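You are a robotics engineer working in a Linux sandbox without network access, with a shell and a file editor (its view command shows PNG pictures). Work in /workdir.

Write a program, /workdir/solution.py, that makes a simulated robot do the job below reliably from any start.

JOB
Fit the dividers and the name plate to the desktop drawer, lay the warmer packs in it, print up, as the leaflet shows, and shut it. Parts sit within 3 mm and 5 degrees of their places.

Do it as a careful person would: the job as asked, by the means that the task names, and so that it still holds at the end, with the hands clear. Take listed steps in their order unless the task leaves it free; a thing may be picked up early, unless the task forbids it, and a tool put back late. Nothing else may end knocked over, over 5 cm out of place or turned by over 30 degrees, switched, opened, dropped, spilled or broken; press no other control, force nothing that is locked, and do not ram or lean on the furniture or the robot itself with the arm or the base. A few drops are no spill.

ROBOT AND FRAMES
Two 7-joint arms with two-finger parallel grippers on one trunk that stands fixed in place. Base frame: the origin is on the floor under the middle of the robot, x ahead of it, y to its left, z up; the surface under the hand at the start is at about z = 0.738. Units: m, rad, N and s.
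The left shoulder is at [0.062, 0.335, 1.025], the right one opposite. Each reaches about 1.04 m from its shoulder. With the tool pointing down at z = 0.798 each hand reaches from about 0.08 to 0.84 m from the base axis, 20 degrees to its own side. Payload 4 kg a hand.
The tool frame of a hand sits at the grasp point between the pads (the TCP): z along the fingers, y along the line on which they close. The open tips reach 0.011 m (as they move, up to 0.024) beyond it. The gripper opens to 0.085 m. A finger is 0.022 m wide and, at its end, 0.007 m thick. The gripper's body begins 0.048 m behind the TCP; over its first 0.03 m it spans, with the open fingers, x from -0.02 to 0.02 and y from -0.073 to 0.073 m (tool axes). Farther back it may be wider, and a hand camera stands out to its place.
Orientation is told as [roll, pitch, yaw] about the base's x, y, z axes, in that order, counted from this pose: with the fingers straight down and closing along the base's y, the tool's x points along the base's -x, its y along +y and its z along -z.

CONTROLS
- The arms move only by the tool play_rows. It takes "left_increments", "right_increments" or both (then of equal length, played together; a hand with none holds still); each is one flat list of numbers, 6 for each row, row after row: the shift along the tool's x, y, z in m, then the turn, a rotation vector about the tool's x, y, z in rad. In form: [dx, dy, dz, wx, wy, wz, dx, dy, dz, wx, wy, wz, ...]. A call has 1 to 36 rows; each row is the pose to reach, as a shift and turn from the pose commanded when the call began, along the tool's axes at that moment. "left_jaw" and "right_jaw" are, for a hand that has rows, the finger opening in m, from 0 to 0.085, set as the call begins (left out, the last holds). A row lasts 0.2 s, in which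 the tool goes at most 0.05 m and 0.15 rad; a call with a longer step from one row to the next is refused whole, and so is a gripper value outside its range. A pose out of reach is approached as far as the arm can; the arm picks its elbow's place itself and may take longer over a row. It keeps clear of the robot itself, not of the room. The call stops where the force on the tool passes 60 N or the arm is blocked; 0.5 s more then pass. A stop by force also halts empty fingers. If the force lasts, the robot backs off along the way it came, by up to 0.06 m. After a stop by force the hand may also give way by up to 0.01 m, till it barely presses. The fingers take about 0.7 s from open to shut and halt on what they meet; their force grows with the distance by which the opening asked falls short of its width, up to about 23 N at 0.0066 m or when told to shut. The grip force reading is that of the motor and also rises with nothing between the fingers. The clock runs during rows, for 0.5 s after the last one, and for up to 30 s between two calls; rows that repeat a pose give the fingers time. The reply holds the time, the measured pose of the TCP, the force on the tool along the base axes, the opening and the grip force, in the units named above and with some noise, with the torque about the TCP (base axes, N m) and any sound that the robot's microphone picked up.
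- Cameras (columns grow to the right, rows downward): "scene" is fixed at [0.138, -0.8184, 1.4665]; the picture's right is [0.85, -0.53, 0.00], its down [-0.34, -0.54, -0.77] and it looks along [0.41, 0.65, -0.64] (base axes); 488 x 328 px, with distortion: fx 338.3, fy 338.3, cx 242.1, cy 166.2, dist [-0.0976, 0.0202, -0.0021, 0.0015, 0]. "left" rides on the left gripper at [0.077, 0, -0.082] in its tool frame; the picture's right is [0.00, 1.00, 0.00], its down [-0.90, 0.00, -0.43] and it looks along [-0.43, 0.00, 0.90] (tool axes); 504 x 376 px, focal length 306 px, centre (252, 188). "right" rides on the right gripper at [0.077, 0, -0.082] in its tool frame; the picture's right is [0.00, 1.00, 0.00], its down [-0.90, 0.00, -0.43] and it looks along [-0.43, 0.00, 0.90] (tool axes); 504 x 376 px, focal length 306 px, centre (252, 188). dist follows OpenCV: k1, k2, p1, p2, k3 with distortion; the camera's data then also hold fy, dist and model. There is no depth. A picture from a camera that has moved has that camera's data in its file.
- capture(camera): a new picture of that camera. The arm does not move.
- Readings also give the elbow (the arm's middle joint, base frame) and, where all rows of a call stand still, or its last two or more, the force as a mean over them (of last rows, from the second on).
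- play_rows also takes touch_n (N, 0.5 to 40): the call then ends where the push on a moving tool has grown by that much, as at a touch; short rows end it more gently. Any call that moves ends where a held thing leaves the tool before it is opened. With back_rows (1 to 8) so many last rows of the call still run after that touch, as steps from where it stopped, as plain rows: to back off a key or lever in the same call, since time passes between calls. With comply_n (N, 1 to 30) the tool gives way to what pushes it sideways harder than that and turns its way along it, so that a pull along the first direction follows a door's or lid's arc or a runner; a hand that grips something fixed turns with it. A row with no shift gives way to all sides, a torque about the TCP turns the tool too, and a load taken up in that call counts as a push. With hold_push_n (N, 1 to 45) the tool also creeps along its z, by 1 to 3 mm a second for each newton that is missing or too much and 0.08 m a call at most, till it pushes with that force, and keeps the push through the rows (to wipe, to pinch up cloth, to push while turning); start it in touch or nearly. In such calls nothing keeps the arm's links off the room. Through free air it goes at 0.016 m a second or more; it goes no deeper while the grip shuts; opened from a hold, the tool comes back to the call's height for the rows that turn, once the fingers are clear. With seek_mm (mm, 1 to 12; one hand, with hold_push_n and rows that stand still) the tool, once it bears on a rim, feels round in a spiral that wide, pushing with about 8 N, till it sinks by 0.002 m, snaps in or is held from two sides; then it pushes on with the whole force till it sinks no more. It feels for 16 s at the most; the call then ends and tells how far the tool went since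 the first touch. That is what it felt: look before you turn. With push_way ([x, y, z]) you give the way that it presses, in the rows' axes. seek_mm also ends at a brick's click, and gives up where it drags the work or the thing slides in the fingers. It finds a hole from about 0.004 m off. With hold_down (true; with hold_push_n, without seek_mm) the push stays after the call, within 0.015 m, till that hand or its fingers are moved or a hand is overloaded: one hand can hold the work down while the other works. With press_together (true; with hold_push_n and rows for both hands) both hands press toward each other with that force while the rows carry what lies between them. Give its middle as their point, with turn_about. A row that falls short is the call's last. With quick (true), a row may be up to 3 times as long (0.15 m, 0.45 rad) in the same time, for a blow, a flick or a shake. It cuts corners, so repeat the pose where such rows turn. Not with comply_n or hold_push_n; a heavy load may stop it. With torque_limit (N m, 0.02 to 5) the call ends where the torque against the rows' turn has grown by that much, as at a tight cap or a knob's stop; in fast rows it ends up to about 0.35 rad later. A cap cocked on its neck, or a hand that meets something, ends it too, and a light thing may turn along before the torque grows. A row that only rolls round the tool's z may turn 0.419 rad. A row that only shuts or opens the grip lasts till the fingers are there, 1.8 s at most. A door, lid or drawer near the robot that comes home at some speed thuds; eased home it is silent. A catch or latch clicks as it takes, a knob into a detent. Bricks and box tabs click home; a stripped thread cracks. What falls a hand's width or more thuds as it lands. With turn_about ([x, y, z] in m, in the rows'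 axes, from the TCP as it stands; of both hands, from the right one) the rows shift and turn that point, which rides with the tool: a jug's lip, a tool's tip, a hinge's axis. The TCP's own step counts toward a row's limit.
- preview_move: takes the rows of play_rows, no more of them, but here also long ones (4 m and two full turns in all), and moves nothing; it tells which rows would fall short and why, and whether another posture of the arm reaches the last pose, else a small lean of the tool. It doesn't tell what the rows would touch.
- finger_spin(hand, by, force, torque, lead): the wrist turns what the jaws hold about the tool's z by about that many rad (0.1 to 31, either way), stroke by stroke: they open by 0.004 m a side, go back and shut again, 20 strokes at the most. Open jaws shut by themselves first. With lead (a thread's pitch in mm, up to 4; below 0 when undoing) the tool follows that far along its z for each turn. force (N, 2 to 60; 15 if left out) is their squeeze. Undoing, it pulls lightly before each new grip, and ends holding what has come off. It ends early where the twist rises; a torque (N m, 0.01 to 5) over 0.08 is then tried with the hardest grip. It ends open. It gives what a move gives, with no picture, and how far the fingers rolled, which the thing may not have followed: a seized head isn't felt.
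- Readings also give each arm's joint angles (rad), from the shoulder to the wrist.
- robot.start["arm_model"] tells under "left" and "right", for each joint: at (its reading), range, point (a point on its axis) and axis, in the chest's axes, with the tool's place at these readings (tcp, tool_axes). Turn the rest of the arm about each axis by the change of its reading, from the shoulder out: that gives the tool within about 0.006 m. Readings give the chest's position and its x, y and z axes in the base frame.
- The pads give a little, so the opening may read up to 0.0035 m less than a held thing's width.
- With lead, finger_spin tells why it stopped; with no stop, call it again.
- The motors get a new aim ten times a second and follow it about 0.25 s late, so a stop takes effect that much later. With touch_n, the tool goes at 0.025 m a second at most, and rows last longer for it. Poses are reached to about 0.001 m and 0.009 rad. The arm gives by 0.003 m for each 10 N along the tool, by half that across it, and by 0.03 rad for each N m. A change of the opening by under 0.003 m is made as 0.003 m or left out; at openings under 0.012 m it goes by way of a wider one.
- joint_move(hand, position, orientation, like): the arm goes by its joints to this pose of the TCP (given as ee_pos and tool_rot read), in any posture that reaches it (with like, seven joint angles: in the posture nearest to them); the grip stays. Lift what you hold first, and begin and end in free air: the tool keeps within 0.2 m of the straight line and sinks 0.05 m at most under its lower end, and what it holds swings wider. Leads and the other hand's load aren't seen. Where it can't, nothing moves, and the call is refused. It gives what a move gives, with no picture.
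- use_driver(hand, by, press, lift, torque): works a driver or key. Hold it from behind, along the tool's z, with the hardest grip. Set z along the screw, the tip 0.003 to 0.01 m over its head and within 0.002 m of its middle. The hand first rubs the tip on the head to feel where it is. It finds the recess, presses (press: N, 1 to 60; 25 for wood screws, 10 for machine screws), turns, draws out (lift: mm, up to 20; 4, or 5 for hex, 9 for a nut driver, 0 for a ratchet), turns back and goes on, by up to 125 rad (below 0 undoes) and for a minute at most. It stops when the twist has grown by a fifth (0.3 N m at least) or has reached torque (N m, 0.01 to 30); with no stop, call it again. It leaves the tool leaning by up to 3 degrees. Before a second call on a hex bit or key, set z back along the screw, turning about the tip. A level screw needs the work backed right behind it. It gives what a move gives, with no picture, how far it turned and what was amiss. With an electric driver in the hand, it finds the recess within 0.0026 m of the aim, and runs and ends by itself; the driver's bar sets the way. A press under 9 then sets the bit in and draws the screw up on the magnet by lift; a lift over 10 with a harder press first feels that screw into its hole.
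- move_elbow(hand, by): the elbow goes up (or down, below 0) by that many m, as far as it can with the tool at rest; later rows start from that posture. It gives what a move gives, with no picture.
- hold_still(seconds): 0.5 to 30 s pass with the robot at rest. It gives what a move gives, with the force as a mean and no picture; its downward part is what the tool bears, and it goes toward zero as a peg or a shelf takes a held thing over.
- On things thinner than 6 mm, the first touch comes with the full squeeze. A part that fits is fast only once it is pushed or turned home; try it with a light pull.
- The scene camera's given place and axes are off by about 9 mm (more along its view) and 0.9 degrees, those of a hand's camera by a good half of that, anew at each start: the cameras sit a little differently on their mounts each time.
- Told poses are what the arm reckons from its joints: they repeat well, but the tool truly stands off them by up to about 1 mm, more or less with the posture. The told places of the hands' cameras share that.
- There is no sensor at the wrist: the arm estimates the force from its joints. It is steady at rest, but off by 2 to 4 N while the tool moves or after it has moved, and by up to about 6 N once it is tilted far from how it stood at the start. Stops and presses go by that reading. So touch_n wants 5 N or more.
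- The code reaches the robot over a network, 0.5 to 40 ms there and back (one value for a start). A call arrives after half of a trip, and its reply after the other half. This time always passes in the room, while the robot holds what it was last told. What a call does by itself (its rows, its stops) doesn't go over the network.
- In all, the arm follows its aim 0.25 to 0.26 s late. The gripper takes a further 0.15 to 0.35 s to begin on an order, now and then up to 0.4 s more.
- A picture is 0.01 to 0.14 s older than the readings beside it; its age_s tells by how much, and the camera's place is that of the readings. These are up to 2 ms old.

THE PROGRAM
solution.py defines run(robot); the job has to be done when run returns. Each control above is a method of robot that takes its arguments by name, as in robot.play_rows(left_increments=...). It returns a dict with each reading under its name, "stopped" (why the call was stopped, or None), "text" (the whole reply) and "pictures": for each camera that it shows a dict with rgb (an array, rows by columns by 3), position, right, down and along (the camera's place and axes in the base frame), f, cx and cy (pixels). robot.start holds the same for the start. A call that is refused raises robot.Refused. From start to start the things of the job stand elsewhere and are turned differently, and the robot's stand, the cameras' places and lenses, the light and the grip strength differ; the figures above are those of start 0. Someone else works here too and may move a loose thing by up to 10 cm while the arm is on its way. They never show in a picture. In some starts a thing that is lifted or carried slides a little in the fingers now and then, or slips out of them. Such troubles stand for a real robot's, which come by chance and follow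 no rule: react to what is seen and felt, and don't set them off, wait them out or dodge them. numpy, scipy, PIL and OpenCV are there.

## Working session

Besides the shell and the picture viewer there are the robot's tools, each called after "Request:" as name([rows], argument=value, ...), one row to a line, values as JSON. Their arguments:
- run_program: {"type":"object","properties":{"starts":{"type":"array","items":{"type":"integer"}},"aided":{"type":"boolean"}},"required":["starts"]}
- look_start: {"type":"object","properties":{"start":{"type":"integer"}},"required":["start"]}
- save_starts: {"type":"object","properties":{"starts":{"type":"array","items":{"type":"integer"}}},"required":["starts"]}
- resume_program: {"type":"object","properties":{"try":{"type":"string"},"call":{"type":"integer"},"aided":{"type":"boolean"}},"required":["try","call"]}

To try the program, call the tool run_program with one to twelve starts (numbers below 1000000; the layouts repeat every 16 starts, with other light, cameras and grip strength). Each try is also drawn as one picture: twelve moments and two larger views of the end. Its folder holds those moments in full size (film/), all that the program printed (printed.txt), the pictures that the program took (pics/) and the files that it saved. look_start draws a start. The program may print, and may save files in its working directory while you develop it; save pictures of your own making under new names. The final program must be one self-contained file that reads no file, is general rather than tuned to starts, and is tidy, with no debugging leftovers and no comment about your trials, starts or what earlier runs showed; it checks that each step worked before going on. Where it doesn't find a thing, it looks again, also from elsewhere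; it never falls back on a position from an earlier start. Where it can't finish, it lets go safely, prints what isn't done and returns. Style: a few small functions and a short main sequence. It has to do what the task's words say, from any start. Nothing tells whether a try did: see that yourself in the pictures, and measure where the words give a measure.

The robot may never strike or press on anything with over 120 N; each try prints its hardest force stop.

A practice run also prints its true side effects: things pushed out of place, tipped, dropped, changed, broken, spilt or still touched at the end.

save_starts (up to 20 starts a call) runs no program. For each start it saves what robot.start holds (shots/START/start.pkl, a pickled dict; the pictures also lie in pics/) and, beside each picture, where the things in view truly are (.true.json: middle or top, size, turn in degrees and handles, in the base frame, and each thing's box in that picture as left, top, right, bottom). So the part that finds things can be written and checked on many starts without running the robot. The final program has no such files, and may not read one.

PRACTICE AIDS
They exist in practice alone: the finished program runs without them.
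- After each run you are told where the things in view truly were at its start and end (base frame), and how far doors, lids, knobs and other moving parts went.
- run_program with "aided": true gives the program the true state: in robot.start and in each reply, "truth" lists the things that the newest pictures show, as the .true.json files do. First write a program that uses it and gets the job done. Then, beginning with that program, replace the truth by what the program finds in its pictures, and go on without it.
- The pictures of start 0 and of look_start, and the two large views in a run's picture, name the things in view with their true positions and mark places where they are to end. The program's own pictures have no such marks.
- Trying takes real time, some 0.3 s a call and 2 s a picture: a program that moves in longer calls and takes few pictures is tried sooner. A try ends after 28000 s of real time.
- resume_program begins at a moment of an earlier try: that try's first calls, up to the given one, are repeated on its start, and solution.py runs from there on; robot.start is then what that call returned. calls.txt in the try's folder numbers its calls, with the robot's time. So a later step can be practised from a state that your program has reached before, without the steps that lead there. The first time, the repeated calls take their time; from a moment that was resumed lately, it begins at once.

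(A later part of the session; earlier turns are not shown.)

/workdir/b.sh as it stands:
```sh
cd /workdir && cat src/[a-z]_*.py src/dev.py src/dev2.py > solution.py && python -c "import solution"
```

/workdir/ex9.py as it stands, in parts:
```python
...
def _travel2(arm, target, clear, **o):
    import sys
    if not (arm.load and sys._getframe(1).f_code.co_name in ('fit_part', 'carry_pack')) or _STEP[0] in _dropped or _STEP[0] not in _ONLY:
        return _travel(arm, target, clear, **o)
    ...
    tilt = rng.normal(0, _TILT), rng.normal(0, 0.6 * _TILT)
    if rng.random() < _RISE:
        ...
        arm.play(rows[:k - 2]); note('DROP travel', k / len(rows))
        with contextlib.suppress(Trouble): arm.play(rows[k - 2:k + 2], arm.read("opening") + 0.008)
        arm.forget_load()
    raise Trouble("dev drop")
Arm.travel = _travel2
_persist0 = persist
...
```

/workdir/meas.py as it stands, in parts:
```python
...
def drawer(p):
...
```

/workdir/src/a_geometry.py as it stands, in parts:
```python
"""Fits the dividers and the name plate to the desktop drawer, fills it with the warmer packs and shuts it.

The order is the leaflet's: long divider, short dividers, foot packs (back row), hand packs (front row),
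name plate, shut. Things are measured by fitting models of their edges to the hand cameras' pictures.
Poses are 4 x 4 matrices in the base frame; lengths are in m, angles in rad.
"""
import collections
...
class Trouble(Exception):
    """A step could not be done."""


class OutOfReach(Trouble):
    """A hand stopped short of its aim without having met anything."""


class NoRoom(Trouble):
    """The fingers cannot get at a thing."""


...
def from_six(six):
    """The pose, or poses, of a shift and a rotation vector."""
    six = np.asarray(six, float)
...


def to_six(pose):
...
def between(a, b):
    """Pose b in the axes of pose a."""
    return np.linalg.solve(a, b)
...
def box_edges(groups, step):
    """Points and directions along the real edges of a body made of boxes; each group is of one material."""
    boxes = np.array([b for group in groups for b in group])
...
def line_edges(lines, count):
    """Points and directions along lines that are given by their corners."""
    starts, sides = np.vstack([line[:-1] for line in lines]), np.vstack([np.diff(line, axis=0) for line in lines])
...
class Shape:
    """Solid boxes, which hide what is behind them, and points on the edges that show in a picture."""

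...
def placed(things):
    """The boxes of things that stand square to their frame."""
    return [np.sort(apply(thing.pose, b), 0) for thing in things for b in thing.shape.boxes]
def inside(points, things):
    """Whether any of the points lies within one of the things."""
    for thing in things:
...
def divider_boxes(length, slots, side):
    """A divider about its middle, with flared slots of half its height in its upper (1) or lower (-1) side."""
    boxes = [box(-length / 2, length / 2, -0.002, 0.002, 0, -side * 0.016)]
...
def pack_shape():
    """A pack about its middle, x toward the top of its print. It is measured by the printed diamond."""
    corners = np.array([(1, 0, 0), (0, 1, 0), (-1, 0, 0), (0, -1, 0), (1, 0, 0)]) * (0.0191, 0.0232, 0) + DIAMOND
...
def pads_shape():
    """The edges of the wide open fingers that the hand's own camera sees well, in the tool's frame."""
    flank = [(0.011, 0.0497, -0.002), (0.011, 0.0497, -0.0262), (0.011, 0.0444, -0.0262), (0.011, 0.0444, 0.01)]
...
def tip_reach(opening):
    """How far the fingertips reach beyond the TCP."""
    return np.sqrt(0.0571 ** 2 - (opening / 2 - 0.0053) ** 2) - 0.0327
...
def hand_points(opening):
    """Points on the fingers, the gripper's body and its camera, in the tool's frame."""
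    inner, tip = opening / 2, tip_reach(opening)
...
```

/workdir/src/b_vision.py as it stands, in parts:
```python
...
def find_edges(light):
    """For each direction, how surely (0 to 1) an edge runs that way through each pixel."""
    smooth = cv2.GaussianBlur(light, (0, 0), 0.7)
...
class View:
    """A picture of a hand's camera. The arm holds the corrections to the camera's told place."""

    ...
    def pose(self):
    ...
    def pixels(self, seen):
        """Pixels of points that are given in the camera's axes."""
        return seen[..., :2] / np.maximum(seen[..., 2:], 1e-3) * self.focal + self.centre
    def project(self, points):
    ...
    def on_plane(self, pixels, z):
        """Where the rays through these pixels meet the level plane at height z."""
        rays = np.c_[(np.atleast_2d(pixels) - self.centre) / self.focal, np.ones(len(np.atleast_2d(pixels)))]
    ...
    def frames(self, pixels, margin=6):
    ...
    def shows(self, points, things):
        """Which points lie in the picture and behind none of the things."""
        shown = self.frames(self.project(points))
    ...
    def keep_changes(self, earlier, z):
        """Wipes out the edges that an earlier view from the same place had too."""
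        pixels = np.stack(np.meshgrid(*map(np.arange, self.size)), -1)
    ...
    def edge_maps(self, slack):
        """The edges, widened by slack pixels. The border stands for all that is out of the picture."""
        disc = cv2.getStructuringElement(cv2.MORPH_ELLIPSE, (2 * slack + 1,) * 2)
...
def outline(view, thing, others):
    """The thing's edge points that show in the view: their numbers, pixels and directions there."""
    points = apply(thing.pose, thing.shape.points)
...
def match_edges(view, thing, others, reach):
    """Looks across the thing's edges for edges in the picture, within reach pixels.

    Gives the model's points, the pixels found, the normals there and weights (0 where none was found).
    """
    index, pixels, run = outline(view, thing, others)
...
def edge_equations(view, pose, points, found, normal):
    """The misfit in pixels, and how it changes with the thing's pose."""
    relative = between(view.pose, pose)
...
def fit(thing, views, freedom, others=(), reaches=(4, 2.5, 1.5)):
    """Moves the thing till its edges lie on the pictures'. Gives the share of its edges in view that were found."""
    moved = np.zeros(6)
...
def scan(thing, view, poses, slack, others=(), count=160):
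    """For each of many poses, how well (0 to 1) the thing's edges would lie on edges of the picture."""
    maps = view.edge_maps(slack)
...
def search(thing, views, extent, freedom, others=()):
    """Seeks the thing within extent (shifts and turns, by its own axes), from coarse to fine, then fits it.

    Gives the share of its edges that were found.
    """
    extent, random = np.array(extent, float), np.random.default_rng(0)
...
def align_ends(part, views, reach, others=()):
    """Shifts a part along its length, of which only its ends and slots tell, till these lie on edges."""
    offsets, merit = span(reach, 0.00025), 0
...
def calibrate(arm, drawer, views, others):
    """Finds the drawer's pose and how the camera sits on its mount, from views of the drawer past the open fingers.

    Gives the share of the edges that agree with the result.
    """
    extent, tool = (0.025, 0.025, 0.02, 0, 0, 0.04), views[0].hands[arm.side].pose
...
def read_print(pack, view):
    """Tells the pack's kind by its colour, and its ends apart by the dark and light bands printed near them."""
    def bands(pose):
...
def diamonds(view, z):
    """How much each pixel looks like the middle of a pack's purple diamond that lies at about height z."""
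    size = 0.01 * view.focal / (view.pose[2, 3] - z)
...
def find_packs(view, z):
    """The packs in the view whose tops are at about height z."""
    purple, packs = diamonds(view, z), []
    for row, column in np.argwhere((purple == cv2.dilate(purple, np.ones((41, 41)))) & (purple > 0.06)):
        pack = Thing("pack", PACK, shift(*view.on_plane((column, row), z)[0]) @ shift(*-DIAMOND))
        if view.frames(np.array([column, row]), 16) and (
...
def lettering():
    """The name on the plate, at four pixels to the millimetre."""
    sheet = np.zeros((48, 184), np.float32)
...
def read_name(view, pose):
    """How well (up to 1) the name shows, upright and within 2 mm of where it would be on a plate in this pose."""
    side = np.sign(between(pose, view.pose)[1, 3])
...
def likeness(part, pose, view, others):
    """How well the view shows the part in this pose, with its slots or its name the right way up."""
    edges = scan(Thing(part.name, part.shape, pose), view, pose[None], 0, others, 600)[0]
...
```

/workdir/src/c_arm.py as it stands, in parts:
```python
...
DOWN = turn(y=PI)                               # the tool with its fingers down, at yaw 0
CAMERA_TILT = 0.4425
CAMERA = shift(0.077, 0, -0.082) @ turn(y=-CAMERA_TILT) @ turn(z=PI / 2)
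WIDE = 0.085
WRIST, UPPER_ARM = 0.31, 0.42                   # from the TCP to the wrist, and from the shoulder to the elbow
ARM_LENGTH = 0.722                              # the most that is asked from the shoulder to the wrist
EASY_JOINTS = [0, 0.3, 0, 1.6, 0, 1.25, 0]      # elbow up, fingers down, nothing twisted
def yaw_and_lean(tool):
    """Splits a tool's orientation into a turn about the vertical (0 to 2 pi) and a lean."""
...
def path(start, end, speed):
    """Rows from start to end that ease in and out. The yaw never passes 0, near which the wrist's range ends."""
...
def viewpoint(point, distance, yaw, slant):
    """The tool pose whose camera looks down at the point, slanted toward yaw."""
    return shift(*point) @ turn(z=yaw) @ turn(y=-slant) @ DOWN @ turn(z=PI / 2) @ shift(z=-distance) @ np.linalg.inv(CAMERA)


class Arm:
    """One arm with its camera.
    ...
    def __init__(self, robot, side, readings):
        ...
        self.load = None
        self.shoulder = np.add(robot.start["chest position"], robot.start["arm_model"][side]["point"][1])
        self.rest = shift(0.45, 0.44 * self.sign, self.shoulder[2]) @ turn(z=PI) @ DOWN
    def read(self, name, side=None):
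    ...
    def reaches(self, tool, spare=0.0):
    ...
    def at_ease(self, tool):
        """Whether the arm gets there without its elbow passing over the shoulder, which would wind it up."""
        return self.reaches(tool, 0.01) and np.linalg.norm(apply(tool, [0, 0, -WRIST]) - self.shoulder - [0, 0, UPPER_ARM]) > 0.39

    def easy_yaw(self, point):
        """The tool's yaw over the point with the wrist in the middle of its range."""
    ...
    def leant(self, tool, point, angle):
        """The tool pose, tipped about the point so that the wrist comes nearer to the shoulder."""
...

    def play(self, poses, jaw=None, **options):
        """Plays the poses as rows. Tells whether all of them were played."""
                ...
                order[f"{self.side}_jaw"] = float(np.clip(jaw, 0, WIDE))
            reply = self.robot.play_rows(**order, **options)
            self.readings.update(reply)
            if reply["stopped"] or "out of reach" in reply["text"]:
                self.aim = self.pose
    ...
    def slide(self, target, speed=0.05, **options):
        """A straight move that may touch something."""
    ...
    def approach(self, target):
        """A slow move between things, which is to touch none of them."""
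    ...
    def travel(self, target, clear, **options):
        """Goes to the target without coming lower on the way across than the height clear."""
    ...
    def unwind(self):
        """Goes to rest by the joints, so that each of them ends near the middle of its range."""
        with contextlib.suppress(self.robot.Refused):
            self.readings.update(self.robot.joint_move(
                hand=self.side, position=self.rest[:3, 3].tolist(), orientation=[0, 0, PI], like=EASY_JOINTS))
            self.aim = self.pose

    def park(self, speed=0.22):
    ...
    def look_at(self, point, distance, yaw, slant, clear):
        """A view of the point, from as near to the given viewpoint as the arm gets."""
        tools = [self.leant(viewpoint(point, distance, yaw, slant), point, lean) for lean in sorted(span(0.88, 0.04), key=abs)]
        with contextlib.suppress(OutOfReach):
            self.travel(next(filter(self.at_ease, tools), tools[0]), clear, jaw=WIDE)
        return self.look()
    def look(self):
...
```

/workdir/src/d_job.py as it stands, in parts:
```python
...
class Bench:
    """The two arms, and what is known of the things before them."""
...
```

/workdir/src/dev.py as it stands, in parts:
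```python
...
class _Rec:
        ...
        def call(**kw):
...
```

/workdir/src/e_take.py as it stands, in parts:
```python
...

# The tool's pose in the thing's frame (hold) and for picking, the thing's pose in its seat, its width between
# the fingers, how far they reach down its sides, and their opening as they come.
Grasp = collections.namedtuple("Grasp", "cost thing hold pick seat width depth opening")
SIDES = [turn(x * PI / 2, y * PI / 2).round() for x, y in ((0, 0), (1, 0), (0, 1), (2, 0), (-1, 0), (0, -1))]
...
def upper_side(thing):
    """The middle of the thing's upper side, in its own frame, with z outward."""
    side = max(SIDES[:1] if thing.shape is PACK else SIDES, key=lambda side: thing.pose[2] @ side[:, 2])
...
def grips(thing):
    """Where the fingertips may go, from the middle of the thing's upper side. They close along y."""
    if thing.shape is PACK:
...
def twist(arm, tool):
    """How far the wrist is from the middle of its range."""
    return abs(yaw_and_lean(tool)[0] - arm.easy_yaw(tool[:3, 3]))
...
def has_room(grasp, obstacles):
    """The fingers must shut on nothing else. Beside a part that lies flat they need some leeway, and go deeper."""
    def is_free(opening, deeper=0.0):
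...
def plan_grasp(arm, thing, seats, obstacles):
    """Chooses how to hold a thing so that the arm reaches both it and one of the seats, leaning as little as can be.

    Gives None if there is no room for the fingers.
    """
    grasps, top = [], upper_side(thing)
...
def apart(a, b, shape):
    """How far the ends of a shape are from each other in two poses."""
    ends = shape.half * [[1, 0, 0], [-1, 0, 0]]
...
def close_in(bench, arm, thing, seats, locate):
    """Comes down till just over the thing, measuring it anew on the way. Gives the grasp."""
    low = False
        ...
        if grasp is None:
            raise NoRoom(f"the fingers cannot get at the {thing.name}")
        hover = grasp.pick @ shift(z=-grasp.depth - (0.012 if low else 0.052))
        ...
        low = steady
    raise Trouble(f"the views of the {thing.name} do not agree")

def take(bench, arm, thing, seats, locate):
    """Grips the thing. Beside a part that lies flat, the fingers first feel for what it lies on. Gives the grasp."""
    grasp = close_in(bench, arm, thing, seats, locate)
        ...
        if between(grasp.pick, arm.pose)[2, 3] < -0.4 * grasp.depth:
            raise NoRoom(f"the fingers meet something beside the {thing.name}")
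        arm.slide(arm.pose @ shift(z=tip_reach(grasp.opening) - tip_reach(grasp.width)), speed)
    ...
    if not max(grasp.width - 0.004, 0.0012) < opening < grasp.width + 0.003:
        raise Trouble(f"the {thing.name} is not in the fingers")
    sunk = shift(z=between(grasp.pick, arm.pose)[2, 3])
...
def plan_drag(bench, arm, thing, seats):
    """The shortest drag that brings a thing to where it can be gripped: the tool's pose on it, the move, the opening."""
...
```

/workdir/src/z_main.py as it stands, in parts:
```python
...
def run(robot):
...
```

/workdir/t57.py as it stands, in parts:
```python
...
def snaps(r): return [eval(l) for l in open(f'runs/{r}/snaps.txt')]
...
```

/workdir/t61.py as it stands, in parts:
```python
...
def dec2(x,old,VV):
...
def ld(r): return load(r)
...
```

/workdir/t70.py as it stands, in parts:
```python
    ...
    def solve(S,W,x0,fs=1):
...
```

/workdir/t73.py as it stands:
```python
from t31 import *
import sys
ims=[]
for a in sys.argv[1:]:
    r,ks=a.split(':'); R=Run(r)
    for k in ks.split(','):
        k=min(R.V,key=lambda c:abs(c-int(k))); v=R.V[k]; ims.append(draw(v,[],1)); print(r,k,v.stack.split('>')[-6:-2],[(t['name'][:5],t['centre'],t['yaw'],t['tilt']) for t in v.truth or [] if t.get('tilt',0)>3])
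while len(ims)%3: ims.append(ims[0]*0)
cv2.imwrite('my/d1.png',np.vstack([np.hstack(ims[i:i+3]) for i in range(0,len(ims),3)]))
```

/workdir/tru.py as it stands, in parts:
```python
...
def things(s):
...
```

View /workdir/my/leaves.png

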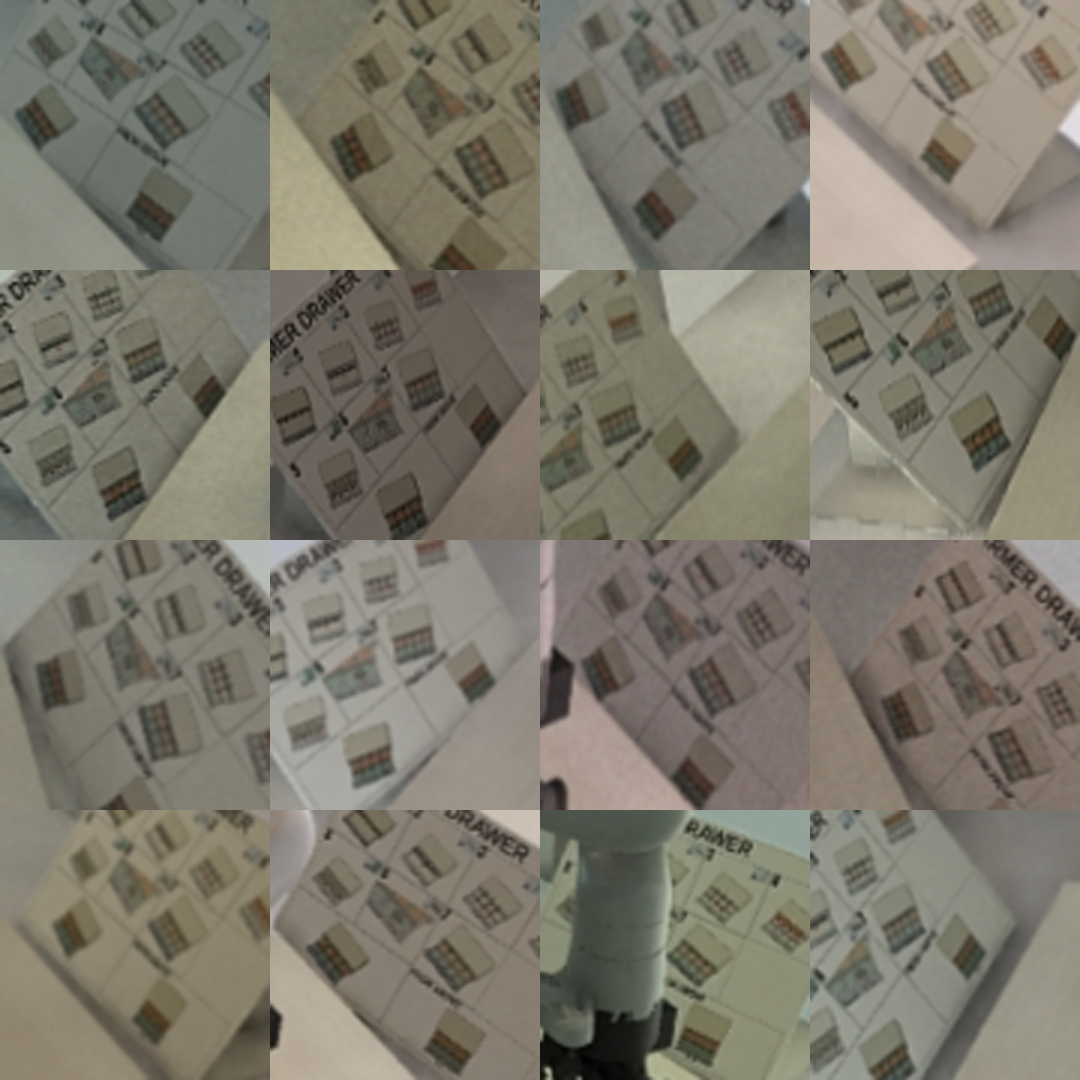

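```bash
cd /workdir && sh b.sh && cat > t84.py <<'E'
from t80 import *
r='046_start68'
log,arms,V=ld(r); b=Bench.__new__(Bench); b.left,b.right=arms['left'],arms['right']
s=[s for s in snaps(r) if s[1]=='let_go' and s[2]==16][0]
dec2(s[3],b,{v.call:v for v in V}); b.left.readings.update(s[4]); b.right.readings=b.left.readings
for p in b.packs+[b.loose]: print(p.name,(to_six(between(b.drawer.pose,p.pose))*1000).round())
for packs in (b.packs,[]):
    b.packs=packs
    try: t0=time.time(); print(plan_drag(b,b.right,b.loose,[])[2])
    except Trouble as e: print(e)
    print(time.time()-t0)
E
OMP_NUM_THREADS=1 python t84.py; python t73.py 046_start68:135 >/dev/null
```

```text
hand warmer pack [ -74.   71.   30.    1.   -0. 2340.]
hand warmer pack [-46.  31.  11.  11.   2. -26.]
the fingers cannot get at the hand warmer pack
0.2999534606933594
0.04
0.3860514163970947
```

View /workdir/my/d1.png

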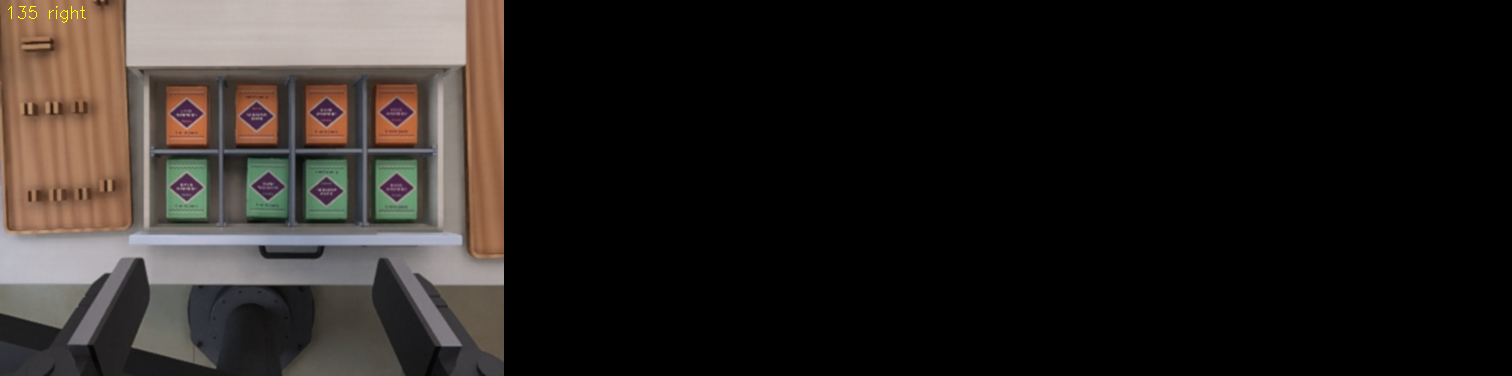

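```bash
cd /workdir && cat > t85.py <<'E'
from t80 import *
def one(r):
    try: log,arms,V=ld(r)
    except Exception: return []
    out=[]
    for v in V:
        if 'seek_pack>view_drawer' not in v.stack or not v.truth: continue
        T=[t['centre'] for t in v.truth if 'pack' in t['name']]
        if not T: continue
        z=np.median(np.array(T)[:,2])+0.008; px=v.project(np.array(T)+[0,0,.01])
        purple=diamonds(v,z); size=0.01*v.focal/(v.pose[2,3]-z)
        tint=cv2.GaussianBlur(np.float32(np.log(v.rgb+25)@[1,-2,1]),(0,0),size); m=np.median(tint)
        for row,col in np.argwhere((purple==cv2.dilate(purple,np.ones((41,41))))&(purple>0.06)):
            if v.frames(np.array([col,row]),16):
                out.append((np.linalg.norm(px-[col,row],axis=1).min(),purple[row,col],tint[row,col]-m,tint[row,col],r,v.call))
    return out
if __name__=='__main__':
    A=sum(Pool(2).map(one,[r for r in sorted(os.listdir('runs')) if r[:3]>='030' and os.path.exists(f'runs/{r}/log.pkl')]),[])
    N=np.array([a[:4] for a in A]); t=N[:,0]<12
    print(t.sum(),(~t).sum())
    for k in (1,2,3): print(np.percentile(N[t,k],[0,.2,1,5,50]).round(3),np.percentile(N[~t,k],[0,50,90,95,100]).round(3))
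    for a in A:
        if a[0]>=12 and a[1]>0.09 or a[0]<12 and a[2]<0.15: print(np.round(a[:4],2),*a[4:])
E
OMP_NUM_THREADS=1 timeout 560 python t85.py | head -50
```

```text
1016 134
[0.07 0.07 0.08 0.12 0.24] [0.06 0.07 0.09 0.09 0.11]
[0.   0.   0.02 0.07 0.26] [-0.08 -0.01  0.03  0.04  0.05]
[-0.03 -0.02 -0.    0.05  0.22] [-0.09 -0.03  0.    0.02  0.03]
[43.91  0.1   0.   -0.05] 034_start44 207
[43.21  0.1   0.03 -0.02] 034_start44 207
[43.42  0.1   0.03 -0.02] 034_start44 261
[43.9   0.09  0.02 -0.02] 034_start44 290
[ 2.61  0.07  0.01 -0.03] 034_start44 290
[46.49  0.09  0.01 -0.03] 034_start45 185
[46.06  0.09  0.03 -0.01] 034_start45 185
[2.33 0.11 0.05 0.01] 034_start45 185
[46.35  0.09  0.02 -0.01] 034_start45 338
[2.49 0.11 0.05 0.02] 034_start45 338
[2.04 0.11 0.05 0.01] 034_start45 364
[1.94 0.11 0.05 0.01] 034_start45 388
[2.47 0.11 0.05 0.01] 034_start45 412
[2.67 0.11 0.04 0.01] 034_start45 437
[2.1  0.11 0.04 0.01] 034_start45 462
[4.4  0.18 0.12 0.1 ] 034_start46 180
[4.76 0.18 0.13 0.11] 034_start46 204
[4.22 0.18 0.12 0.1 ] 034_start46 228
[4.27 0.18 0.13 0.11] 034_start46 252
[4.63 0.18 0.12 0.1 ] 034_start46 276
[4.88 0.17 0.11 0.09] 034_start46 301
[4.78 0.17 0.11 0.09] 034_start46 326
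[44.58  0.09  0.   -0.05] 035_start44 181
[43.48  0.11  0.03 -0.02] 035_start44 181
[43.65  0.1   0.03 -0.02] 035_start44 205
[46.75  0.1   0.01 -0.02] 035_start45 181
[46.14  0.09  0.03 -0.01] 035_start45 181
[2.91 0.12 0.06 0.02] 035_start45 181
[45.76  0.09  0.03 -0.01] 035_start45 205
[2.63 0.11 0.05 0.02] 035_start45 205
[2.75 0.11 0.05 0.02] 035_start45 229
[2.31 0.12 0.05 0.02] 035_start45 253
[2.67 0.12 0.05 0.02] 035_start45 277
[2.31 0.11 0.05 0.01] 035_start45 302
[3.14 0.11 0.04 0.01] 035_start45 348
[3.68 0.16 0.13 0.15] 036_start47 209
[3.88 0.16 0.13 0.15] 036_start47 246
[2.71 0.09 0.05 0.01] 036_start48 194
[3.14 0.1  0.05 0.01] 036_start48 241
[6.08 0.21 0.15 0.11] 036_start48 283
[3.23 0.09 0.04 0.  ] 036_start48 313
[2.06 0.1  0.04 0.  ] 036_start48 362
[ 6.55  0.08  0.   -0.02] 036_start48 369
[ 2.19  0.09  0.04 -0.  ] 036_start48 371
[4.87 0.21 0.12 0.08] 036_start48 371
[2.46 0.1  0.04 0.  ] 036_start48 375
```

```bash
cd /workdir && ls runs/040_start68; ls runs/040_start68/pics | tail -5; cat ev.py; tail -3 runs/040_start68/calls.txt | cut -c1-200; python --version; python -m pyflakes --version; python -m pycodestyle --version
```

```text
calls.txt
film
film.png
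fits.pkl
log.pkl
notes.txt
pics
printed.txt
snaps.txt
solution.py
467_left.png
468_right.json
468_right.png
486_left.json
486_left.png
from t4 import *
import os
def seats():
    return {'long divider':[(0,0,.016,90)],'short divider':[(0,y,.016,0) for y in GUIDES_Y],'name plate':[(-.1163,-.12,.027,90)],
     'foot warmer pack':[(.0485,y,.01,90) for y in (.1355,.045,-.045,-.1355)],'hand warmer pack':[(-.0485,y,.01,90) for y in (.1355,.045,-.045,-.1355)]}
def ev(r,verbose=False):
    log=pickle.load(open(f'runs/{r}/log.pkl','rb')); unit=None; res={}; out=[]
    for i,(n,kw,rp,st) in enumerate(log):
        tx=rp.get('text','')
        if rp.get('stopped') or 'out of reach' in tx or 'sound' in tx:
            ls=[l for l in tx.split('\n') if not re.match(r'(time|left_|right_|chest|stops so|left joints|right joints)',l)]
            m=' '.join(ls); m='touch' if 'as much as was asked' in m else 'slip'+' thud'*('thud' in m) if 'left the tool' in m else re.sub(r'hand out of reach, approached as far as the arm can: row \d+|; short by.*|row \d+','',m)[:100]
            m='%s: %s'%('>'.join(st.split('>')[-4:-1]),m)
            if not(out and out[-1].endswith(m)) and not('press_home' in m and 'touch' in m): out.append('   %d %s'%(i,m))
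        T=rp.get('truth') or []
        if n!='capture': continue
        for t in T:
            if t['name']=='desktop drawer unit': unit=t
        d=[t for t in T if t['name']=='desktop drawer']
        if d and unit:
            d=d[0]; a=np.subtract(unit['centre'],d['handles'][0]); D=shift(*d['centre'])@turn(z=np.arctan2(a[1],a[0]))@shift(.0354,0,-.0111)
            for t in T:
                for s in seats().get(t['name'],[]):
                    e=apply(np.linalg.inv(D),t['centre'])-s[:3]
                    if np.linalg.norm(e[:2])<0.02: res[t['name'],s]=(e*1000,(t['yaw']-np.degrees(heading(D))-s[3]+90)%180-90,t['tilt'],d['now'])
    worst=max(res.items(),key=lambda kv:np.linalg.norm(kv[1][0])) if res else None
    print(r,'calls',len(log),'placed',len(res),*(['worst',worst[0][0],worst[1][0].round(1),'yaw %.0f tilt %d open %.4f'%(max(abs(v[1]) for v in res.values()),max(v[2] for v in res.values()),max(v[3] for v in res.values()))] if res else []))
    if verbose:
        for k,v in res.items(): print(k,v)
    print(*out[:12],sep='\n',end='\n' if out else '')
    for l in open(f'runs/{r}/notes.txt'):
        if 'CRASH' in l or 'RETRY' in l: print('   ',l.strip()[:200])
    p=open(f'runs/{r}/printed.txt').read().strip()
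    if p: print('    P:',p[:100])
if __name__=='__main__':
    pre=sys.argv[1] if len(sys.argv)>1 else sorted(os.listdir('runs'))[-1][:3]
    for r in sorted(os.listdir('runs'),key=lambda r:(r[:3],int(r.split('start')[-1]))):
        if r.startswith(pre): ev(r,len(sys.argv)>2)
436 730.0 s play_rows
437 730.0 s capture
438 733.5 s play_rows
Python 3.13.15
python3.13: No module named pyflakes
python3.13: No module named pycodestyle
```

```bash
cd /workdir && cp -r src src_bak2 && mkdir -p fin && cat > fin/a.py <<'E'
"""Fits the dividers and the name plate to the desktop drawer, fills it with the warmer packs and shuts it.

The order is the leaflet's: long divider, short dividers, foot packs (back row), hand packs (front row),
name plate, shut. Things are measured by fitting models of their edges to the hand cameras' pictures.
Poses are 4 x 4 matrices in the base frame; lengths are in m, angles in rad. The main sequence is run(), at the end.
"""
import collections
import contextlib
import functools
import itertools

import cv2
import numpy as np
from scipy.optimize import least_squares
from scipy.spatial.transform import Rotation

PI = np.pi


class Trouble(Exception):
    """A step could not be done."""


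class OutOfReach(Trouble):
    """A hand stopped short of its aim without having met anything."""


class NoRoom(Trouble):
    """The fingers cannot get at a thing."""


# ---------------------------------------------------------------- poses

def shift(x=0.0, y=0.0, z=0.0):
    pose = np.eye(4)
    pose[:3, 3] = x, y, z
    return pose


def turn(x=0.0, y=0.0, z=0.0):
    pose = np.eye(4)
    pose[:3, :3] = Rotation.from_rotvec([x, y, z]).as_matrix()
    return pose


def from_six(six):
    """The pose, or poses, of a shift and a rotation vector."""
    six = np.asarray(six, float)
    pose = np.tile(np.eye(4), six.shape[:-1] + (1, 1))
    pose[..., :3, :3], pose[..., :3, 3] = Rotation.from_rotvec(six[..., 3:]).as_matrix(), six[..., :3]
    return pose


def to_six(pose):
    return np.r_[pose[:3, 3], Rotation.from_matrix(pose[:3, :3]).as_rotvec()]


def between(a, b):
    """Pose b in the axes of pose a."""
    return np.linalg.solve(a, b)


def apply(pose, points):
    return np.asarray(points) @ pose[:3, :3].T + pose[:3, 3]


def heading(pose):
    return np.arctan2(pose[1, 0], pose[0, 0])


def wrap(angle):
    return (angle + PI) % (2 * PI) - PI


def level(pose):
    return shift(*pose[:3, 3]) @ turn(z=heading(pose))


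def at_height(pose, z):
    return shift(z=z - pose[2, 3]) @ pose


def gap(a, b):
    return np.linalg.norm(a[:2, 3] - b[:2, 3])


def span(reach, step):
    return np.arange(-round(reach / step), round(reach / step) + 1) * step


# ---------------------------------------------------------------- shapes

def box(x0, x1, y0, y1, z0, z1):
    return np.sort([[x0, y0, z0], [x1, y1, z1]], axis=0)


def box_edges(groups, step):
    """Points and directions along the real edges of a body made of boxes; each group is of one material."""
    boxes = np.array([b for group in groups for b in group])
    material = np.array([i + 1 for i, group in enumerate(groups) for _ in group])
    points, directions = [], []
    for (low, high), axis, corner in itertools.product(boxes, range(3), ((0, 0), (0, 1), (1, 0), (1, 1))):
        count = max(1, round((high[axis] - low[axis]) / step))
        across = [k for k in range(3) if k != axis]
        share = np.zeros((count, 3))
        share[:, axis], share[:, across] = (np.arange(count) + 0.5) / count, corner
        line = low + share * (high - low)
        around = []
        for side in ((1, 1), (1, -1), (-1, -1), (-1, 1)):
            probe = (line + 2e-5 * np.array(side) @ np.eye(3)[across])[:, None]
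            around.append((((probe > boxes[:, 0]) & (probe < boxes[:, 1])).all(2) * material).max(1))
        a, b, c, d = around
        real = ~((a == b) & (c == d) | (a == d) & (b == c)) & (np.min(around, 0) == 0)
        points += list(line[real])
        directions += [np.eye(3)[axis]] * real.sum()
    return np.array(points), np.array(directions)


def line_edges(lines, count):
    """Points and directions along lines that are given by their corners."""
    starts, sides = np.vstack([line[:-1] for line in lines]), np.vstack([np.diff(line, axis=0) for line in lines])
    points = starts + np.linspace(0.1, 0.9, count)[:, None, None] * sides
    return points.reshape(-1, 3), np.tile(sides / np.linalg.norm(sides, axis=1, keepdims=True), (count, 1))


class Shape:
    """Solid boxes, which hide what is behind them, and points on the edges that show in a picture."""

    def __init__(self, *groups, step=0.003, edges=None):
        self.boxes = np.array([b for group in groups for b in group])
        self.half = self.boxes[:, 1].max(0)
        self.step = step
        self.points, self.directions = box_edges(groups, step) if edges is None else edges


class Thing:
    def __init__(self, name, shape, pose):
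        self.name, self.shape, self.pose = name, shape, pose

    def at(self, pose):
        """Its like, in another pose."""
        return Thing(self.name, self.shape, pose)


def placed(things):
    """The boxes of things that stand square to their frame."""
    return [np.sort(apply(thing.pose, b), 0) for thing in things for b in thing.shape.boxes]


def inside(points, things):
    """Whether any of the points lies within one of the things."""
    for thing in things:
        own, boxes = apply(np.linalg.inv(thing.pose), points)[:, None], thing.shape.boxes
        boxes = boxes[((own.max(0) > boxes[:, 0]) & (own.min(0) < boxes[:, 1])).all(1)]
        if ((own > boxes[:, 0]) & (own < boxes[:, 1])).all(2).any():
            return True
    return False


# Sizes in the drawer's frame: origin in the middle of its floor, x toward its back, z up.
INNER_X, INNER_Y, WALL, WALL_TOP = 0.0953, 0.1803, 0.0068, 0.034
FRONT_X, FRONT_TOP, GUIDE_TOP, DIVIDER_TOP = -0.114, 0.0535, 0.031, 0.032
GUIDES_Y = (-0.09, 0.0, 0.09)
HOLDER_Y, HOLDER_FLOOR, HOLDER_TOP = -0.120, 0.009, 0.030
HANDLE_X, HANDLE_Z, HANDLE_BAR = -0.134, 0.018, 0.008
TABLE_Z, TRAVEL, CASE_X, CASE_TOP = -0.017, 0.200, 0.098, 0.055

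TRAY_FLOOR = 0.006                              # over the table
DIAMOND = np.array([0.0023, 0, 0.01])           # the middle of a pack's printed diamond, from the pack's own
NO_EDGES = (np.zeros((0, 3)), np.zeros((0, 3)))


def drawer_shape(*parts):
    x, y = INNER_X, INNER_Y
    body, guides = [box(-x, x, -y, y, -0.005, 0)], []
    holder = [box(-0.1205, FRONT_X, HOLDER_Y - 0.034, HOLDER_Y + 0.034, 0.004, HOLDER_FLOOR)]
    for s in (1, -1):
        body += [box(-x - WALL, x + WALL, s * y, s * (y + WALL), -0.005, WALL_TOP),
                 box(s * x, s * (x + WALL), -y, y, -0.005, WALL_TOP)]
        for near, far in ((0.0024, 0.0059), (-0.0024, -0.0059)):
            guides += [box(near, far, s * y, s * (y - 0.0045), 0, GUIDE_TOP)]
            guides += [box(s * x, s * (x - 0.0045), g + near, g + far, 0, GUIDE_TOP) for g in GUIDES_Y]
        holder += [box(-0.1205, -0.1187, HOLDER_Y + s * 0.034, HOLDER_Y + s * 0.0265, 0.004, HOLDER_TOP),
                   box(-0.1187, FRONT_X, HOLDER_Y + s * 0.034, HOLDER_Y + s * 0.031, 0.004, HOLDER_TOP)]
    return Shape(body, [box(FRONT_X, -x - WALL, -0.1975, 0.1975, -0.013, FRONT_TOP)], guides + placed(parts), holder)


def divider_boxes(length, slots, side):
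    """A divider about its middle, with flared slots of half its height in its upper (1) or lower (-1) side."""
    boxes = [box(-length / 2, length / 2, -0.002, 0.002, 0, -side * 0.016)]
    for half_width, low, high in ((0.0024, 0, 0.0135), (0.004, 0.0135, 0.016)):
        cuts = [-length / 2] + [s + d for s in slots for d in (-half_width, half_width)] + [length / 2]
        boxes += [box(a, b, -0.002, 0.002, side * low, side * high) for a, b in zip(cuts[::2], cuts[1::2])]
    return boxes


def pack_shape():
    """A pack about its middle, x toward the top of its print. It is measured by the printed diamond."""
    corners = np.array([(1, 0, 0), (0, 1, 0), (-1, 0, 0), (0, -1, 0), (1, 0, 0)]) * (0.0191, 0.0232, 0) + DIAMOND
    return Shape([box(-0.043, 0.043, -0.028, 0.028, -0.01, 0.01)], step=0.0015, edges=line_edges([corners], 17))


def pads_shape():
    """The edges of the wide open fingers that the hand's own camera sees well, in the tool's frame."""
    flank = [(0.011, 0.0497, -0.002), (0.011, 0.0497, -0.0262), (0.011, 0.0444, -0.0262), (0.011, 0.0444, 0.01)]
    rubber = [(0.008, 0.043, 0.0115), (-0.011, 0.043, 0.0115), (-0.011, 0.043, -0.0262)]
    return Shape([box(-0.011, 0.011, s * 0.043, s * 0.0497, -0.0262, 0.0115) for s in (1, -1)], step=0.0005,
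                 edges=line_edges([np.multiply(line, (1, s, 1)) for line in (flank, rubber) for s in (1, -1)], 36))


def tray_boxes():
    """The divider tray about the middle of its foot."""
    x, y, rim = 0.1925, 0.09, 0.005
    return [box(-x, x, -y, y, 0, TRAY_FLOOR)] + [b for s in (1, -1) for b in (
        box(-x, x, s * y, s * (y - rim), 0, 0.01), box(s * x, s * (x - rim), -y, y, 0, 0.01))]


def stand_boxes(part):
    """The blocks that keep a part upright in the tray."""
    start, end = {LONG: (0.125, 0.139), SHORT: (0.0545, 0.0685), PLATE: (0, 0.02)}[part.shape]
    block = box(start, end, 0.0025, 0.0075, -0.018, -0.005)
    return [np.sort(apply(part.pose, block * (x, y, 1)), 0) for x in (1, -1) for y in (1, -1)]


DRAWER = drawer_shape()
CASE = Shape([box(0, 0.215, -0.2, 0.2, CASE_TOP - 0.0095, CASE_TOP)]
             + [box(0, 0.215, s * 0.2, s * 0.1905, TABLE_Z, CASE_TOP) for s in (1, -1)])
LONG = Shape(divider_boxes(0.359, GUIDES_Y, 1), step=0.002)
SHORT = Shape(divider_boxes(0.189, [0.0], -1), step=0.002)
PLATE = Shape([box(-0.03, 0.03, -0.0015, 0.0015, -0.018, 0.018)], step=0.001)
PACK = pack_shape()
PADS = pads_shape()

# The table with the hollows of the unit filled, and the levels on which a part can lie flat, in the drawer's frame.
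TABLE = Shape([box(-1, 1, -1, 1, TABLE_Z - 0.3, TABLE_Z - 0.001), box(FRONT_X, CASE_X, -0.187, 0.187, TABLE_Z, -0.001),
               box(CASE_X, 0.313, -0.2, 0.2, TABLE_Z, CASE_TOP - 0.001)], edges=NO_EDGES)
FLOORS = (TABLE_Z, TABLE_Z + TRAY_FLOOR, 0, 2 * PACK.half[2], DIVIDER_TOP, WALL_TOP, CASE_TOP)

# The parts in their stands, in the divider tray's frame.
STANDS = ([Thing("long divider", LONG, shift(0, -0.06, 0.022))]
          + [Thing("short divider", SHORT, shift(-0.08, y, 0.022)) for y in (-0.025, 0.01, 0.045)]
          + [Thing("name plate", PLATE, shift(0.07, 0.03, 0.024) @ turn(z=PI / 2))])
FULL_TRAY = Shape(tray_boxes(), placed(STANDS))
TRAY = Shape(tray_boxes() + [b for part in STANDS for b in stand_boxes(part)])

# Where things go, in the drawer's frame.
DIVIDER_SEATS = ([Thing("long divider", LONG, shift(0, 0, 0.016) @ turn(z=PI / 2))]
                 + [Thing("short divider", SHORT, shift(0, y, 0.016)) for y in GUIDES_Y[::-1]])
PACK_SEATS = [Thing(name, PACK, shift(x, y, 0.01))
              for name, x in (("foot warmer pack", 0.0485), ("hand warmer pack", -0.0485))
              for y in (0.1355, 0.045, -0.045, -0.1355)]
PLATE_SEAT = Thing("name plate", PLATE, shift(-0.1163, HOLDER_Y, HOLDER_FLOOR + 0.018) @ turn(z=PI / 2))
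DIVIDED_DRAWER = drawer_shape(*DIVIDER_SEATS)


def tip_reach(opening):
    """How far the fingertips reach beyond the TCP."""
    return np.sqrt(0.0571 ** 2 - (opening / 2 - 0.0053) ** 2) - 0.0327


@functools.cache
def hand_points(opening):
    """Points on the fingers, the gripper's body and its camera, in the tool's frame."""
    inner, tip = opening / 2, tip_reach(opening)
    profile = np.array([(0, 7), (4, 8), (8, 11), (13, 13), (22, 13), (30, 14), (37, 21), (43, 26), (54, 32)]) / 1000
    fingers = [(x * (0.011 + back / 4), side * (inner + share * thick), tip - back) for back, thick in profile
               for x in span(1, 1 / 3) for side in (1, -1) for share in (0, 0.3, 0.65, 1)]
    bars = (-0.02, -0.048, 0.073), (0.02, -0.048, 0.073), (-0.04, -0.08, 0.04), (0.095, -0.07, 0.045)
    return np.array(fingers + [(x, y, z) for x, z, half in bars for y in np.linspace(-half, half, 7)])


def hand_shape(opening):
    inner, tip = opening / 2, tip_reach(opening)
    fingers = [b for s in (1, -1) for b in (
        box(-0.014, 0.014, s * (inner - 0.002), s * (inner + 0.016), tip - 0.04, tip + 0.003),
        box(-0.022, 0.022, s * (inner - 0.002), s * 0.075, -0.07, tip - 0.034))]
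    return Shape(fingers + [box(-0.04, 0.04, -0.06, 0.06, -0.3, -0.05)], edges=NO_EDGES)


E
cat > fin/b.py <<'E'
# ---------------------------------------------------------------- seeing

LEGIBLE = 0.55                                  # how well the name shows at least on a plate that is in its place
BINS = 12                                       # directions that edges are sorted into

# How far a fit may shift and turn a thing, by its own axes.
ON_TABLE = (0.01, 0.01, 0.005, 0, 0, 0.05)
ANY_WAY = (0.01, 0.01, 0.01, 0.02, 0.02, 0.05)
LYING = (0.01, 0.01, 0.03, 0.02, 0.02, 0.05)
TUMBLED = (0.01, 0.01, 0.01, 0.1, 0.1, 0.1)
SLIDING = (0.005, 0.005, 0.0003, 0, 0, 0.02)
ALONG_X = (0.005, 0, 0, 0, 0, 0)
IN_STAND = (0, 0.004, 0.0005, 0.05, 0, 0.04)
FLAT = (0.01, 0.0002, 0.01, 0.002, 0.1, 0.001)
IN_SEAT = (0.0005, 0.0005, 0.002, 0.02, 0.01, 0.002)
IN_HAND = (0.005, 0.0005, 0.005, 0.01, 0.05, 0.005)
PACK_IN_HAND = (0.005, 0.001, 0.005, 0.03, 0.05, 0.005)
IN_GUIDES = (0.0005, 0.0005, 0.005, 0, 0.05, 0)
SLIGHTLY = (0.002, 0.002, 0.002, 0.003, 0.003, 0.004)
FIXED = (0,) * 6


def find_edges(light):
    """For each direction, how surely (0 to 1) an edge runs that way through each pixel."""
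    smooth = cv2.GaussianBlur(light, (0, 0), 0.7)
    gx, gy = (cv2.Sobel(smooth, cv2.CV_32F, *order) / 8 for order in ((1, 0), (0, 1)))
    xx, yy, xy = (cv2.GaussianBlur(p.sum(2), (0, 0), 0.7) for p in (gx * gx, gy * gy, gx * gy))
    strength = np.hypot(xx - yy, 2 * xy) ** 0.75
    across = np.arctan2(2 * xy, xx - yy) / 2
    sure = strength / (strength + 0.03 ** 1.5)
    return np.array([sure * np.sin(across - k * PI / BINS) ** 16 for k in range(BINS)])


class View:
    """A picture of a hand's camera. The arm holds the corrections to the camera's told place."""

    def __init__(self, picture, arm, hands):
        self.arm, self.hands = arm, hands
        self.told = shift(*picture["position"])
        self.told[:3, :3] = Rotation.from_matrix(
            np.array([picture["right"], picture["down"], picture["along"]]).T).as_matrix()
        self.focal, self.centre = picture["f"], np.array([picture["cx"], picture["cy"]]) - 0.5
        rgb = np.asarray(picture["rgb"], np.float32)
        self.rgb = cv2.GaussianBlur(rgb * np.float32(140 / np.percentile(rgb, 80)), (0, 0), 0.6)
        self.size = np.array(rgb.shape[1::-1])

    @property
    def pose(self):
        return self.arm.base @ self.told @ self.arm.mount

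    def pixels(self, seen):
        """Pixels of points that are given in the camera's axes."""
        return seen[..., :2] / np.maximum(seen[..., 2:], 1e-3) * self.focal + self.centre

    def project(self, points):
        return self.pixels(apply(np.linalg.inv(self.pose), points))

    def on_plane(self, pixels, z):
        """Where the rays through these pixels meet the level plane at height z."""
        rays = np.c_[(np.atleast_2d(pixels) - self.centre) / self.focal, np.ones(len(np.atleast_2d(pixels)))]
        rays, eye = rays @ self.pose[:3, :3].T, self.pose[:3, 3]
        return eye + rays * (z - eye[2]) / np.minimum(rays[:, 2:], -1e-3)

    def frames(self, pixels, margin=6):
        return ((pixels > margin) & (pixels < self.size - 1 - margin)).all(-1)

    def shows(self, points, things):
        """Which points lie in the picture and behind none of the things."""
        shown = self.frames(self.project(points))
        for thing in things:
            back = np.linalg.inv(thing.pose)
            start = apply(back, points[shown])[:, None]
            ray = apply(back, self.pose[:3, 3]) - start + 1e-12
            a = (thing.shape.boxes[:, 0] + 1e-5 - start) / ray
            b = (thing.shape.boxes[:, 1] - 1e-5 - start) / ray
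            enter, leave = np.minimum(a, b).max(2), np.maximum(a, b).min(2)
            shown[shown] = ~((leave > np.maximum(enter, 0)) & (enter < 1)).any(1)
        return shown

    def sample(self, pixels):
        grid = pixels.reshape(len(pixels), -1, 2).astype(np.float32)
        colours = cv2.remap(self.rgb, grid, None, cv2.INTER_CUBIC, borderMode=cv2.BORDER_REPLICATE)
        return colours.reshape(pixels.shape[:-1] + (3,))

    @functools.cached_property
    def edges(self):
        return find_edges(np.log(self.rgb + 30))

    def keep_changes(self, earlier, z):
        """Wipes out the edges that an earlier view from the same place had too."""
        pixels = np.stack(np.meshgrid(*map(np.arange, self.size)), -1)
        old = earlier.sample(earlier.project(self.on_plane(pixels.reshape(-1, 2), z)).reshape(pixels.shape))
        new, old = np.log(self.rgb + 30), np.log(abs(old) + 30)
        fresh = np.minimum(self.edges, find_edges(new - old))
        new, old = (cv2.GaussianBlur(light, (0, 0), 1) for light in (new - np.median(new - old, (0, 1)), old))
        change = np.maximum(new - cv2.dilate(old, None), cv2.erode(old, None) - new).max(2)
        self.edges = fresh * np.clip(cv2.dilate(cv2.blur(change, (3, 3)), np.ones((7, 7))) / 0.06 - 0.5, 0, 1)

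    def edge_maps(self, slack):
        """The edges, widened by slack pixels. The border stands for all that is out of the picture."""
        disc = cv2.getStructuringElement(cv2.MORPH_ELLIPSE, (2 * slack + 1,) * 2)
        maps = np.array([cv2.GaussianBlur(cv2.dilate(edges, disc), (0, 0), 0.3 + slack / 2) for edges in self.edges])
        maps[:, [0, -1]] = maps[:, :, [0, -1]] = 0.2
        return maps


def outline(view, thing, others):
    """The thing's edge points that show in the view: their numbers, pixels and directions there."""
    points = apply(thing.pose, thing.shape.points)
    index = np.flatnonzero(view.shows(points, [] if thing.shape is PADS else [thing, *others, *view.hands.values()]))
    pixels = view.project(points[index])
    onward = view.project(points[index] + thing.shape.step * thing.shape.directions[index] @ thing.pose[:3, :3].T)
    return index, pixels, onward - pixels


def lone_edges(view, thing, others):
    """The outline without edges that run too close to tell apart: the model's points, pixels, directions, normals."""
    index, pixels, course = outline(view, thing, others)
    length = np.linalg.norm(course, axis=1, keepdims=True) + 1e-9
    along = course / length
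    normal = along[:, ::-1] * [1, -1]
    aside = abs(normal @ pixels.T - (normal * pixels).sum(1, keepdims=True))
    ahead = abs(along @ pixels.T - (along * pixels).sum(1, keepdims=True))
    alone = ~((aside > 0.7) & (aside < 2.2) & (ahead < 0.6 * length) & (abs(along @ along.T) > 0.9)).any(1)
    return thing.shape.points[index[alone]], pixels[alone], along[alone], normal[alone]


def match_edges(view, thing, others, reach):
    """Looks across the thing's edges for edges in the picture, within reach pixels.

    Gives the model's points, the pixels found, the normals there and weights (0 where none was found).
    """
    points, pixels, along, normal = lone_edges(view, thing, others)
    if not len(points):
        return points, pixels, normal, np.zeros(0)
    offsets = span(reach + 1.5, 0.5)
    grid = (pixels[:, None, None] + offsets[:, None, None] * normal[:, None, None]
            + span(2, 1)[:, None] * along[:, None, None])
    profile = view.sample(grid).mean(2)
    slope = np.linalg.norm(profile[:, 4:] - profile[:, :-4], axis=2)
    if thing.shape is PACK:                     # only the step into the dark diamond counts, in linear light
        light = 70 * (np.maximum(profile.max(2), 0) / 160) ** 2.5
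        slope = light[:, :-4] - light[:, 4:]
    before, here, after, offsets = slope[:, :-2], slope[:, 1:-1], slope[:, 2:], offsets[3:-3]
    merit = ((here >= before) & (here > after)) * np.minimum(here, 40) * np.exp(-0.5 * (offsets / reach) ** 2)
    best = np.arange(len(points)), merit.argmax(1)
    found = merit[best] > 5
    fine = 0.25 * (before - after)[best] / np.minimum((before - 2 * here + after)[best], -1e-6)
    offset = np.where(found, offsets[best[1]] + fine, 0)
    return points, pixels + offset[:, None] * normal, normal, found * np.minimum(here[best] / 20, 1)


def edge_equations(view, pose, points, found, normal):
    """The misfit in pixels, and how it changes with the thing's pose."""
    relative = between(view.pose, pose)
    seen = apply(relative, points)
    pull = view.focal / seen[:, 2:] * np.c_[normal, -(normal * seen[:, :2]).sum(1) / seen[:, 2]] @ relative[:3, :3]
    return ((view.pixels(seen) - found) * normal).sum(1), np.c_[pull, np.cross(points, pull)]


def fit(thing, views, freedom, others=(), reaches=(4, 2.5, 1.5)):
    """Moves the thing till its edges lie on the pictures'. Gives the share of its edges in view that were found."""
    moved = np.zeros(6)
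    for reach in reaches:
        matches = [match_edges(view, thing, others, reach) for view in views]
        weight = np.concatenate([m[3] for m in matches])
        if len(weight) < 12:
            return 0.0
        for tolerance in np.geomspace(reach, reach / 4, 5):
            parts = [edge_equations(view, thing.pose, *m[:3]) for view, m in zip(views, matches)]
            misfit, slopes = np.concatenate([p[0] for p in parts]), np.vstack([p[1] for p in parts]) * freedom
            weighted = slopes.T * (weight ** 2 / (1 + (misfit / tolerance) ** 2))
            step = -np.linalg.solve(weighted @ slopes + np.eye(6), weighted @ misfit + moved)
            moved += step
            thing.pose = thing.pose @ from_six(step * freedom)
    return float(np.mean((weight > 0) & (abs(misfit) < 1)))


def scan(thing, view, poses, slack, others=(), count=160):
    """For each of many poses, how well (0 to 1) the thing's edges would lie on edges of the picture."""
    maps = view.edge_maps(slack)
    index, pixels, course = outline(view, thing, others)
    if not len(index):
        return np.zeros(len(poses))
    cell, crowd = np.unique(pixels // 6 @ [1, 1000], return_inverse=True, return_counts=True)[1:]
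    worth = np.cumsum(np.minimum(np.linalg.norm(course, axis=1), 12 / crowd[cell]))
    index = index[np.searchsorted(worth, (np.arange(count) + 0.5) / count * worth[-1])]
    points = thing.shape.points[index]
    ends = np.c_[np.r_[points, points + 0.002 * thing.shape.directions[index]], np.ones(2 * count)].T
    scores = []
    for chunk in np.array_split(np.linalg.inv(view.pose) @ poses, 1 + len(poses) // 1000):
        x, y, z = (chunk[:, :3].reshape(-1, 4) @ ends).astype(np.float32).reshape(len(chunk), 3, -1).swapaxes(0, 1)
        zoom = float(view.focal) / np.maximum(z, 1e-3)
        (u, u_next), (v, v_next) = np.split(x * zoom, 2, 1), np.split(y * zoom, 2, 1)
        direction = np.rint(np.arctan2(v_next - v, u_next - u) * (BINS / PI)).astype(int) % BINS
        column, row = (np.clip(np.rint(w + float(middle)), 0, int(size) - 1).astype(int)
                       for w, middle, size in zip((u, v), view.centre, view.size))
        scores.append(maps[direction, row, column].mean(1))
    return np.concatenate(scores)


def search(thing, views, extent, freedom, others=()):
    """Seeks the thing within extent (shifts and turns, by its own axes), from coarse to fine, then fits it.

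    Gives the share of its edges that were found.
    """
    extent, random = np.array(extent, float), np.random.default_rng(0)
    pixel = min(np.linalg.norm(between(view.pose, thing.pose)[:3, 3]) / view.focal for view in views)
    half = thing.shape.half
    unit = pixel / np.r_[1, 1, 1, np.sqrt(half @ half - half ** 2)] * (extent > 0)
    slack = 2
    while np.prod(1 + 2 * np.round(extent / (2 * slack * unit + 1e-9))) > 150000:
        slack += 1
    axes = [span(reach, 2 * slack * step + 1e-9) for reach, step in zip(extent, unit)]
    moves = np.stack(np.meshgrid(*axes), -1).reshape(-1, 6)
    while True:
        poses = thing.pose @ from_six(moves)
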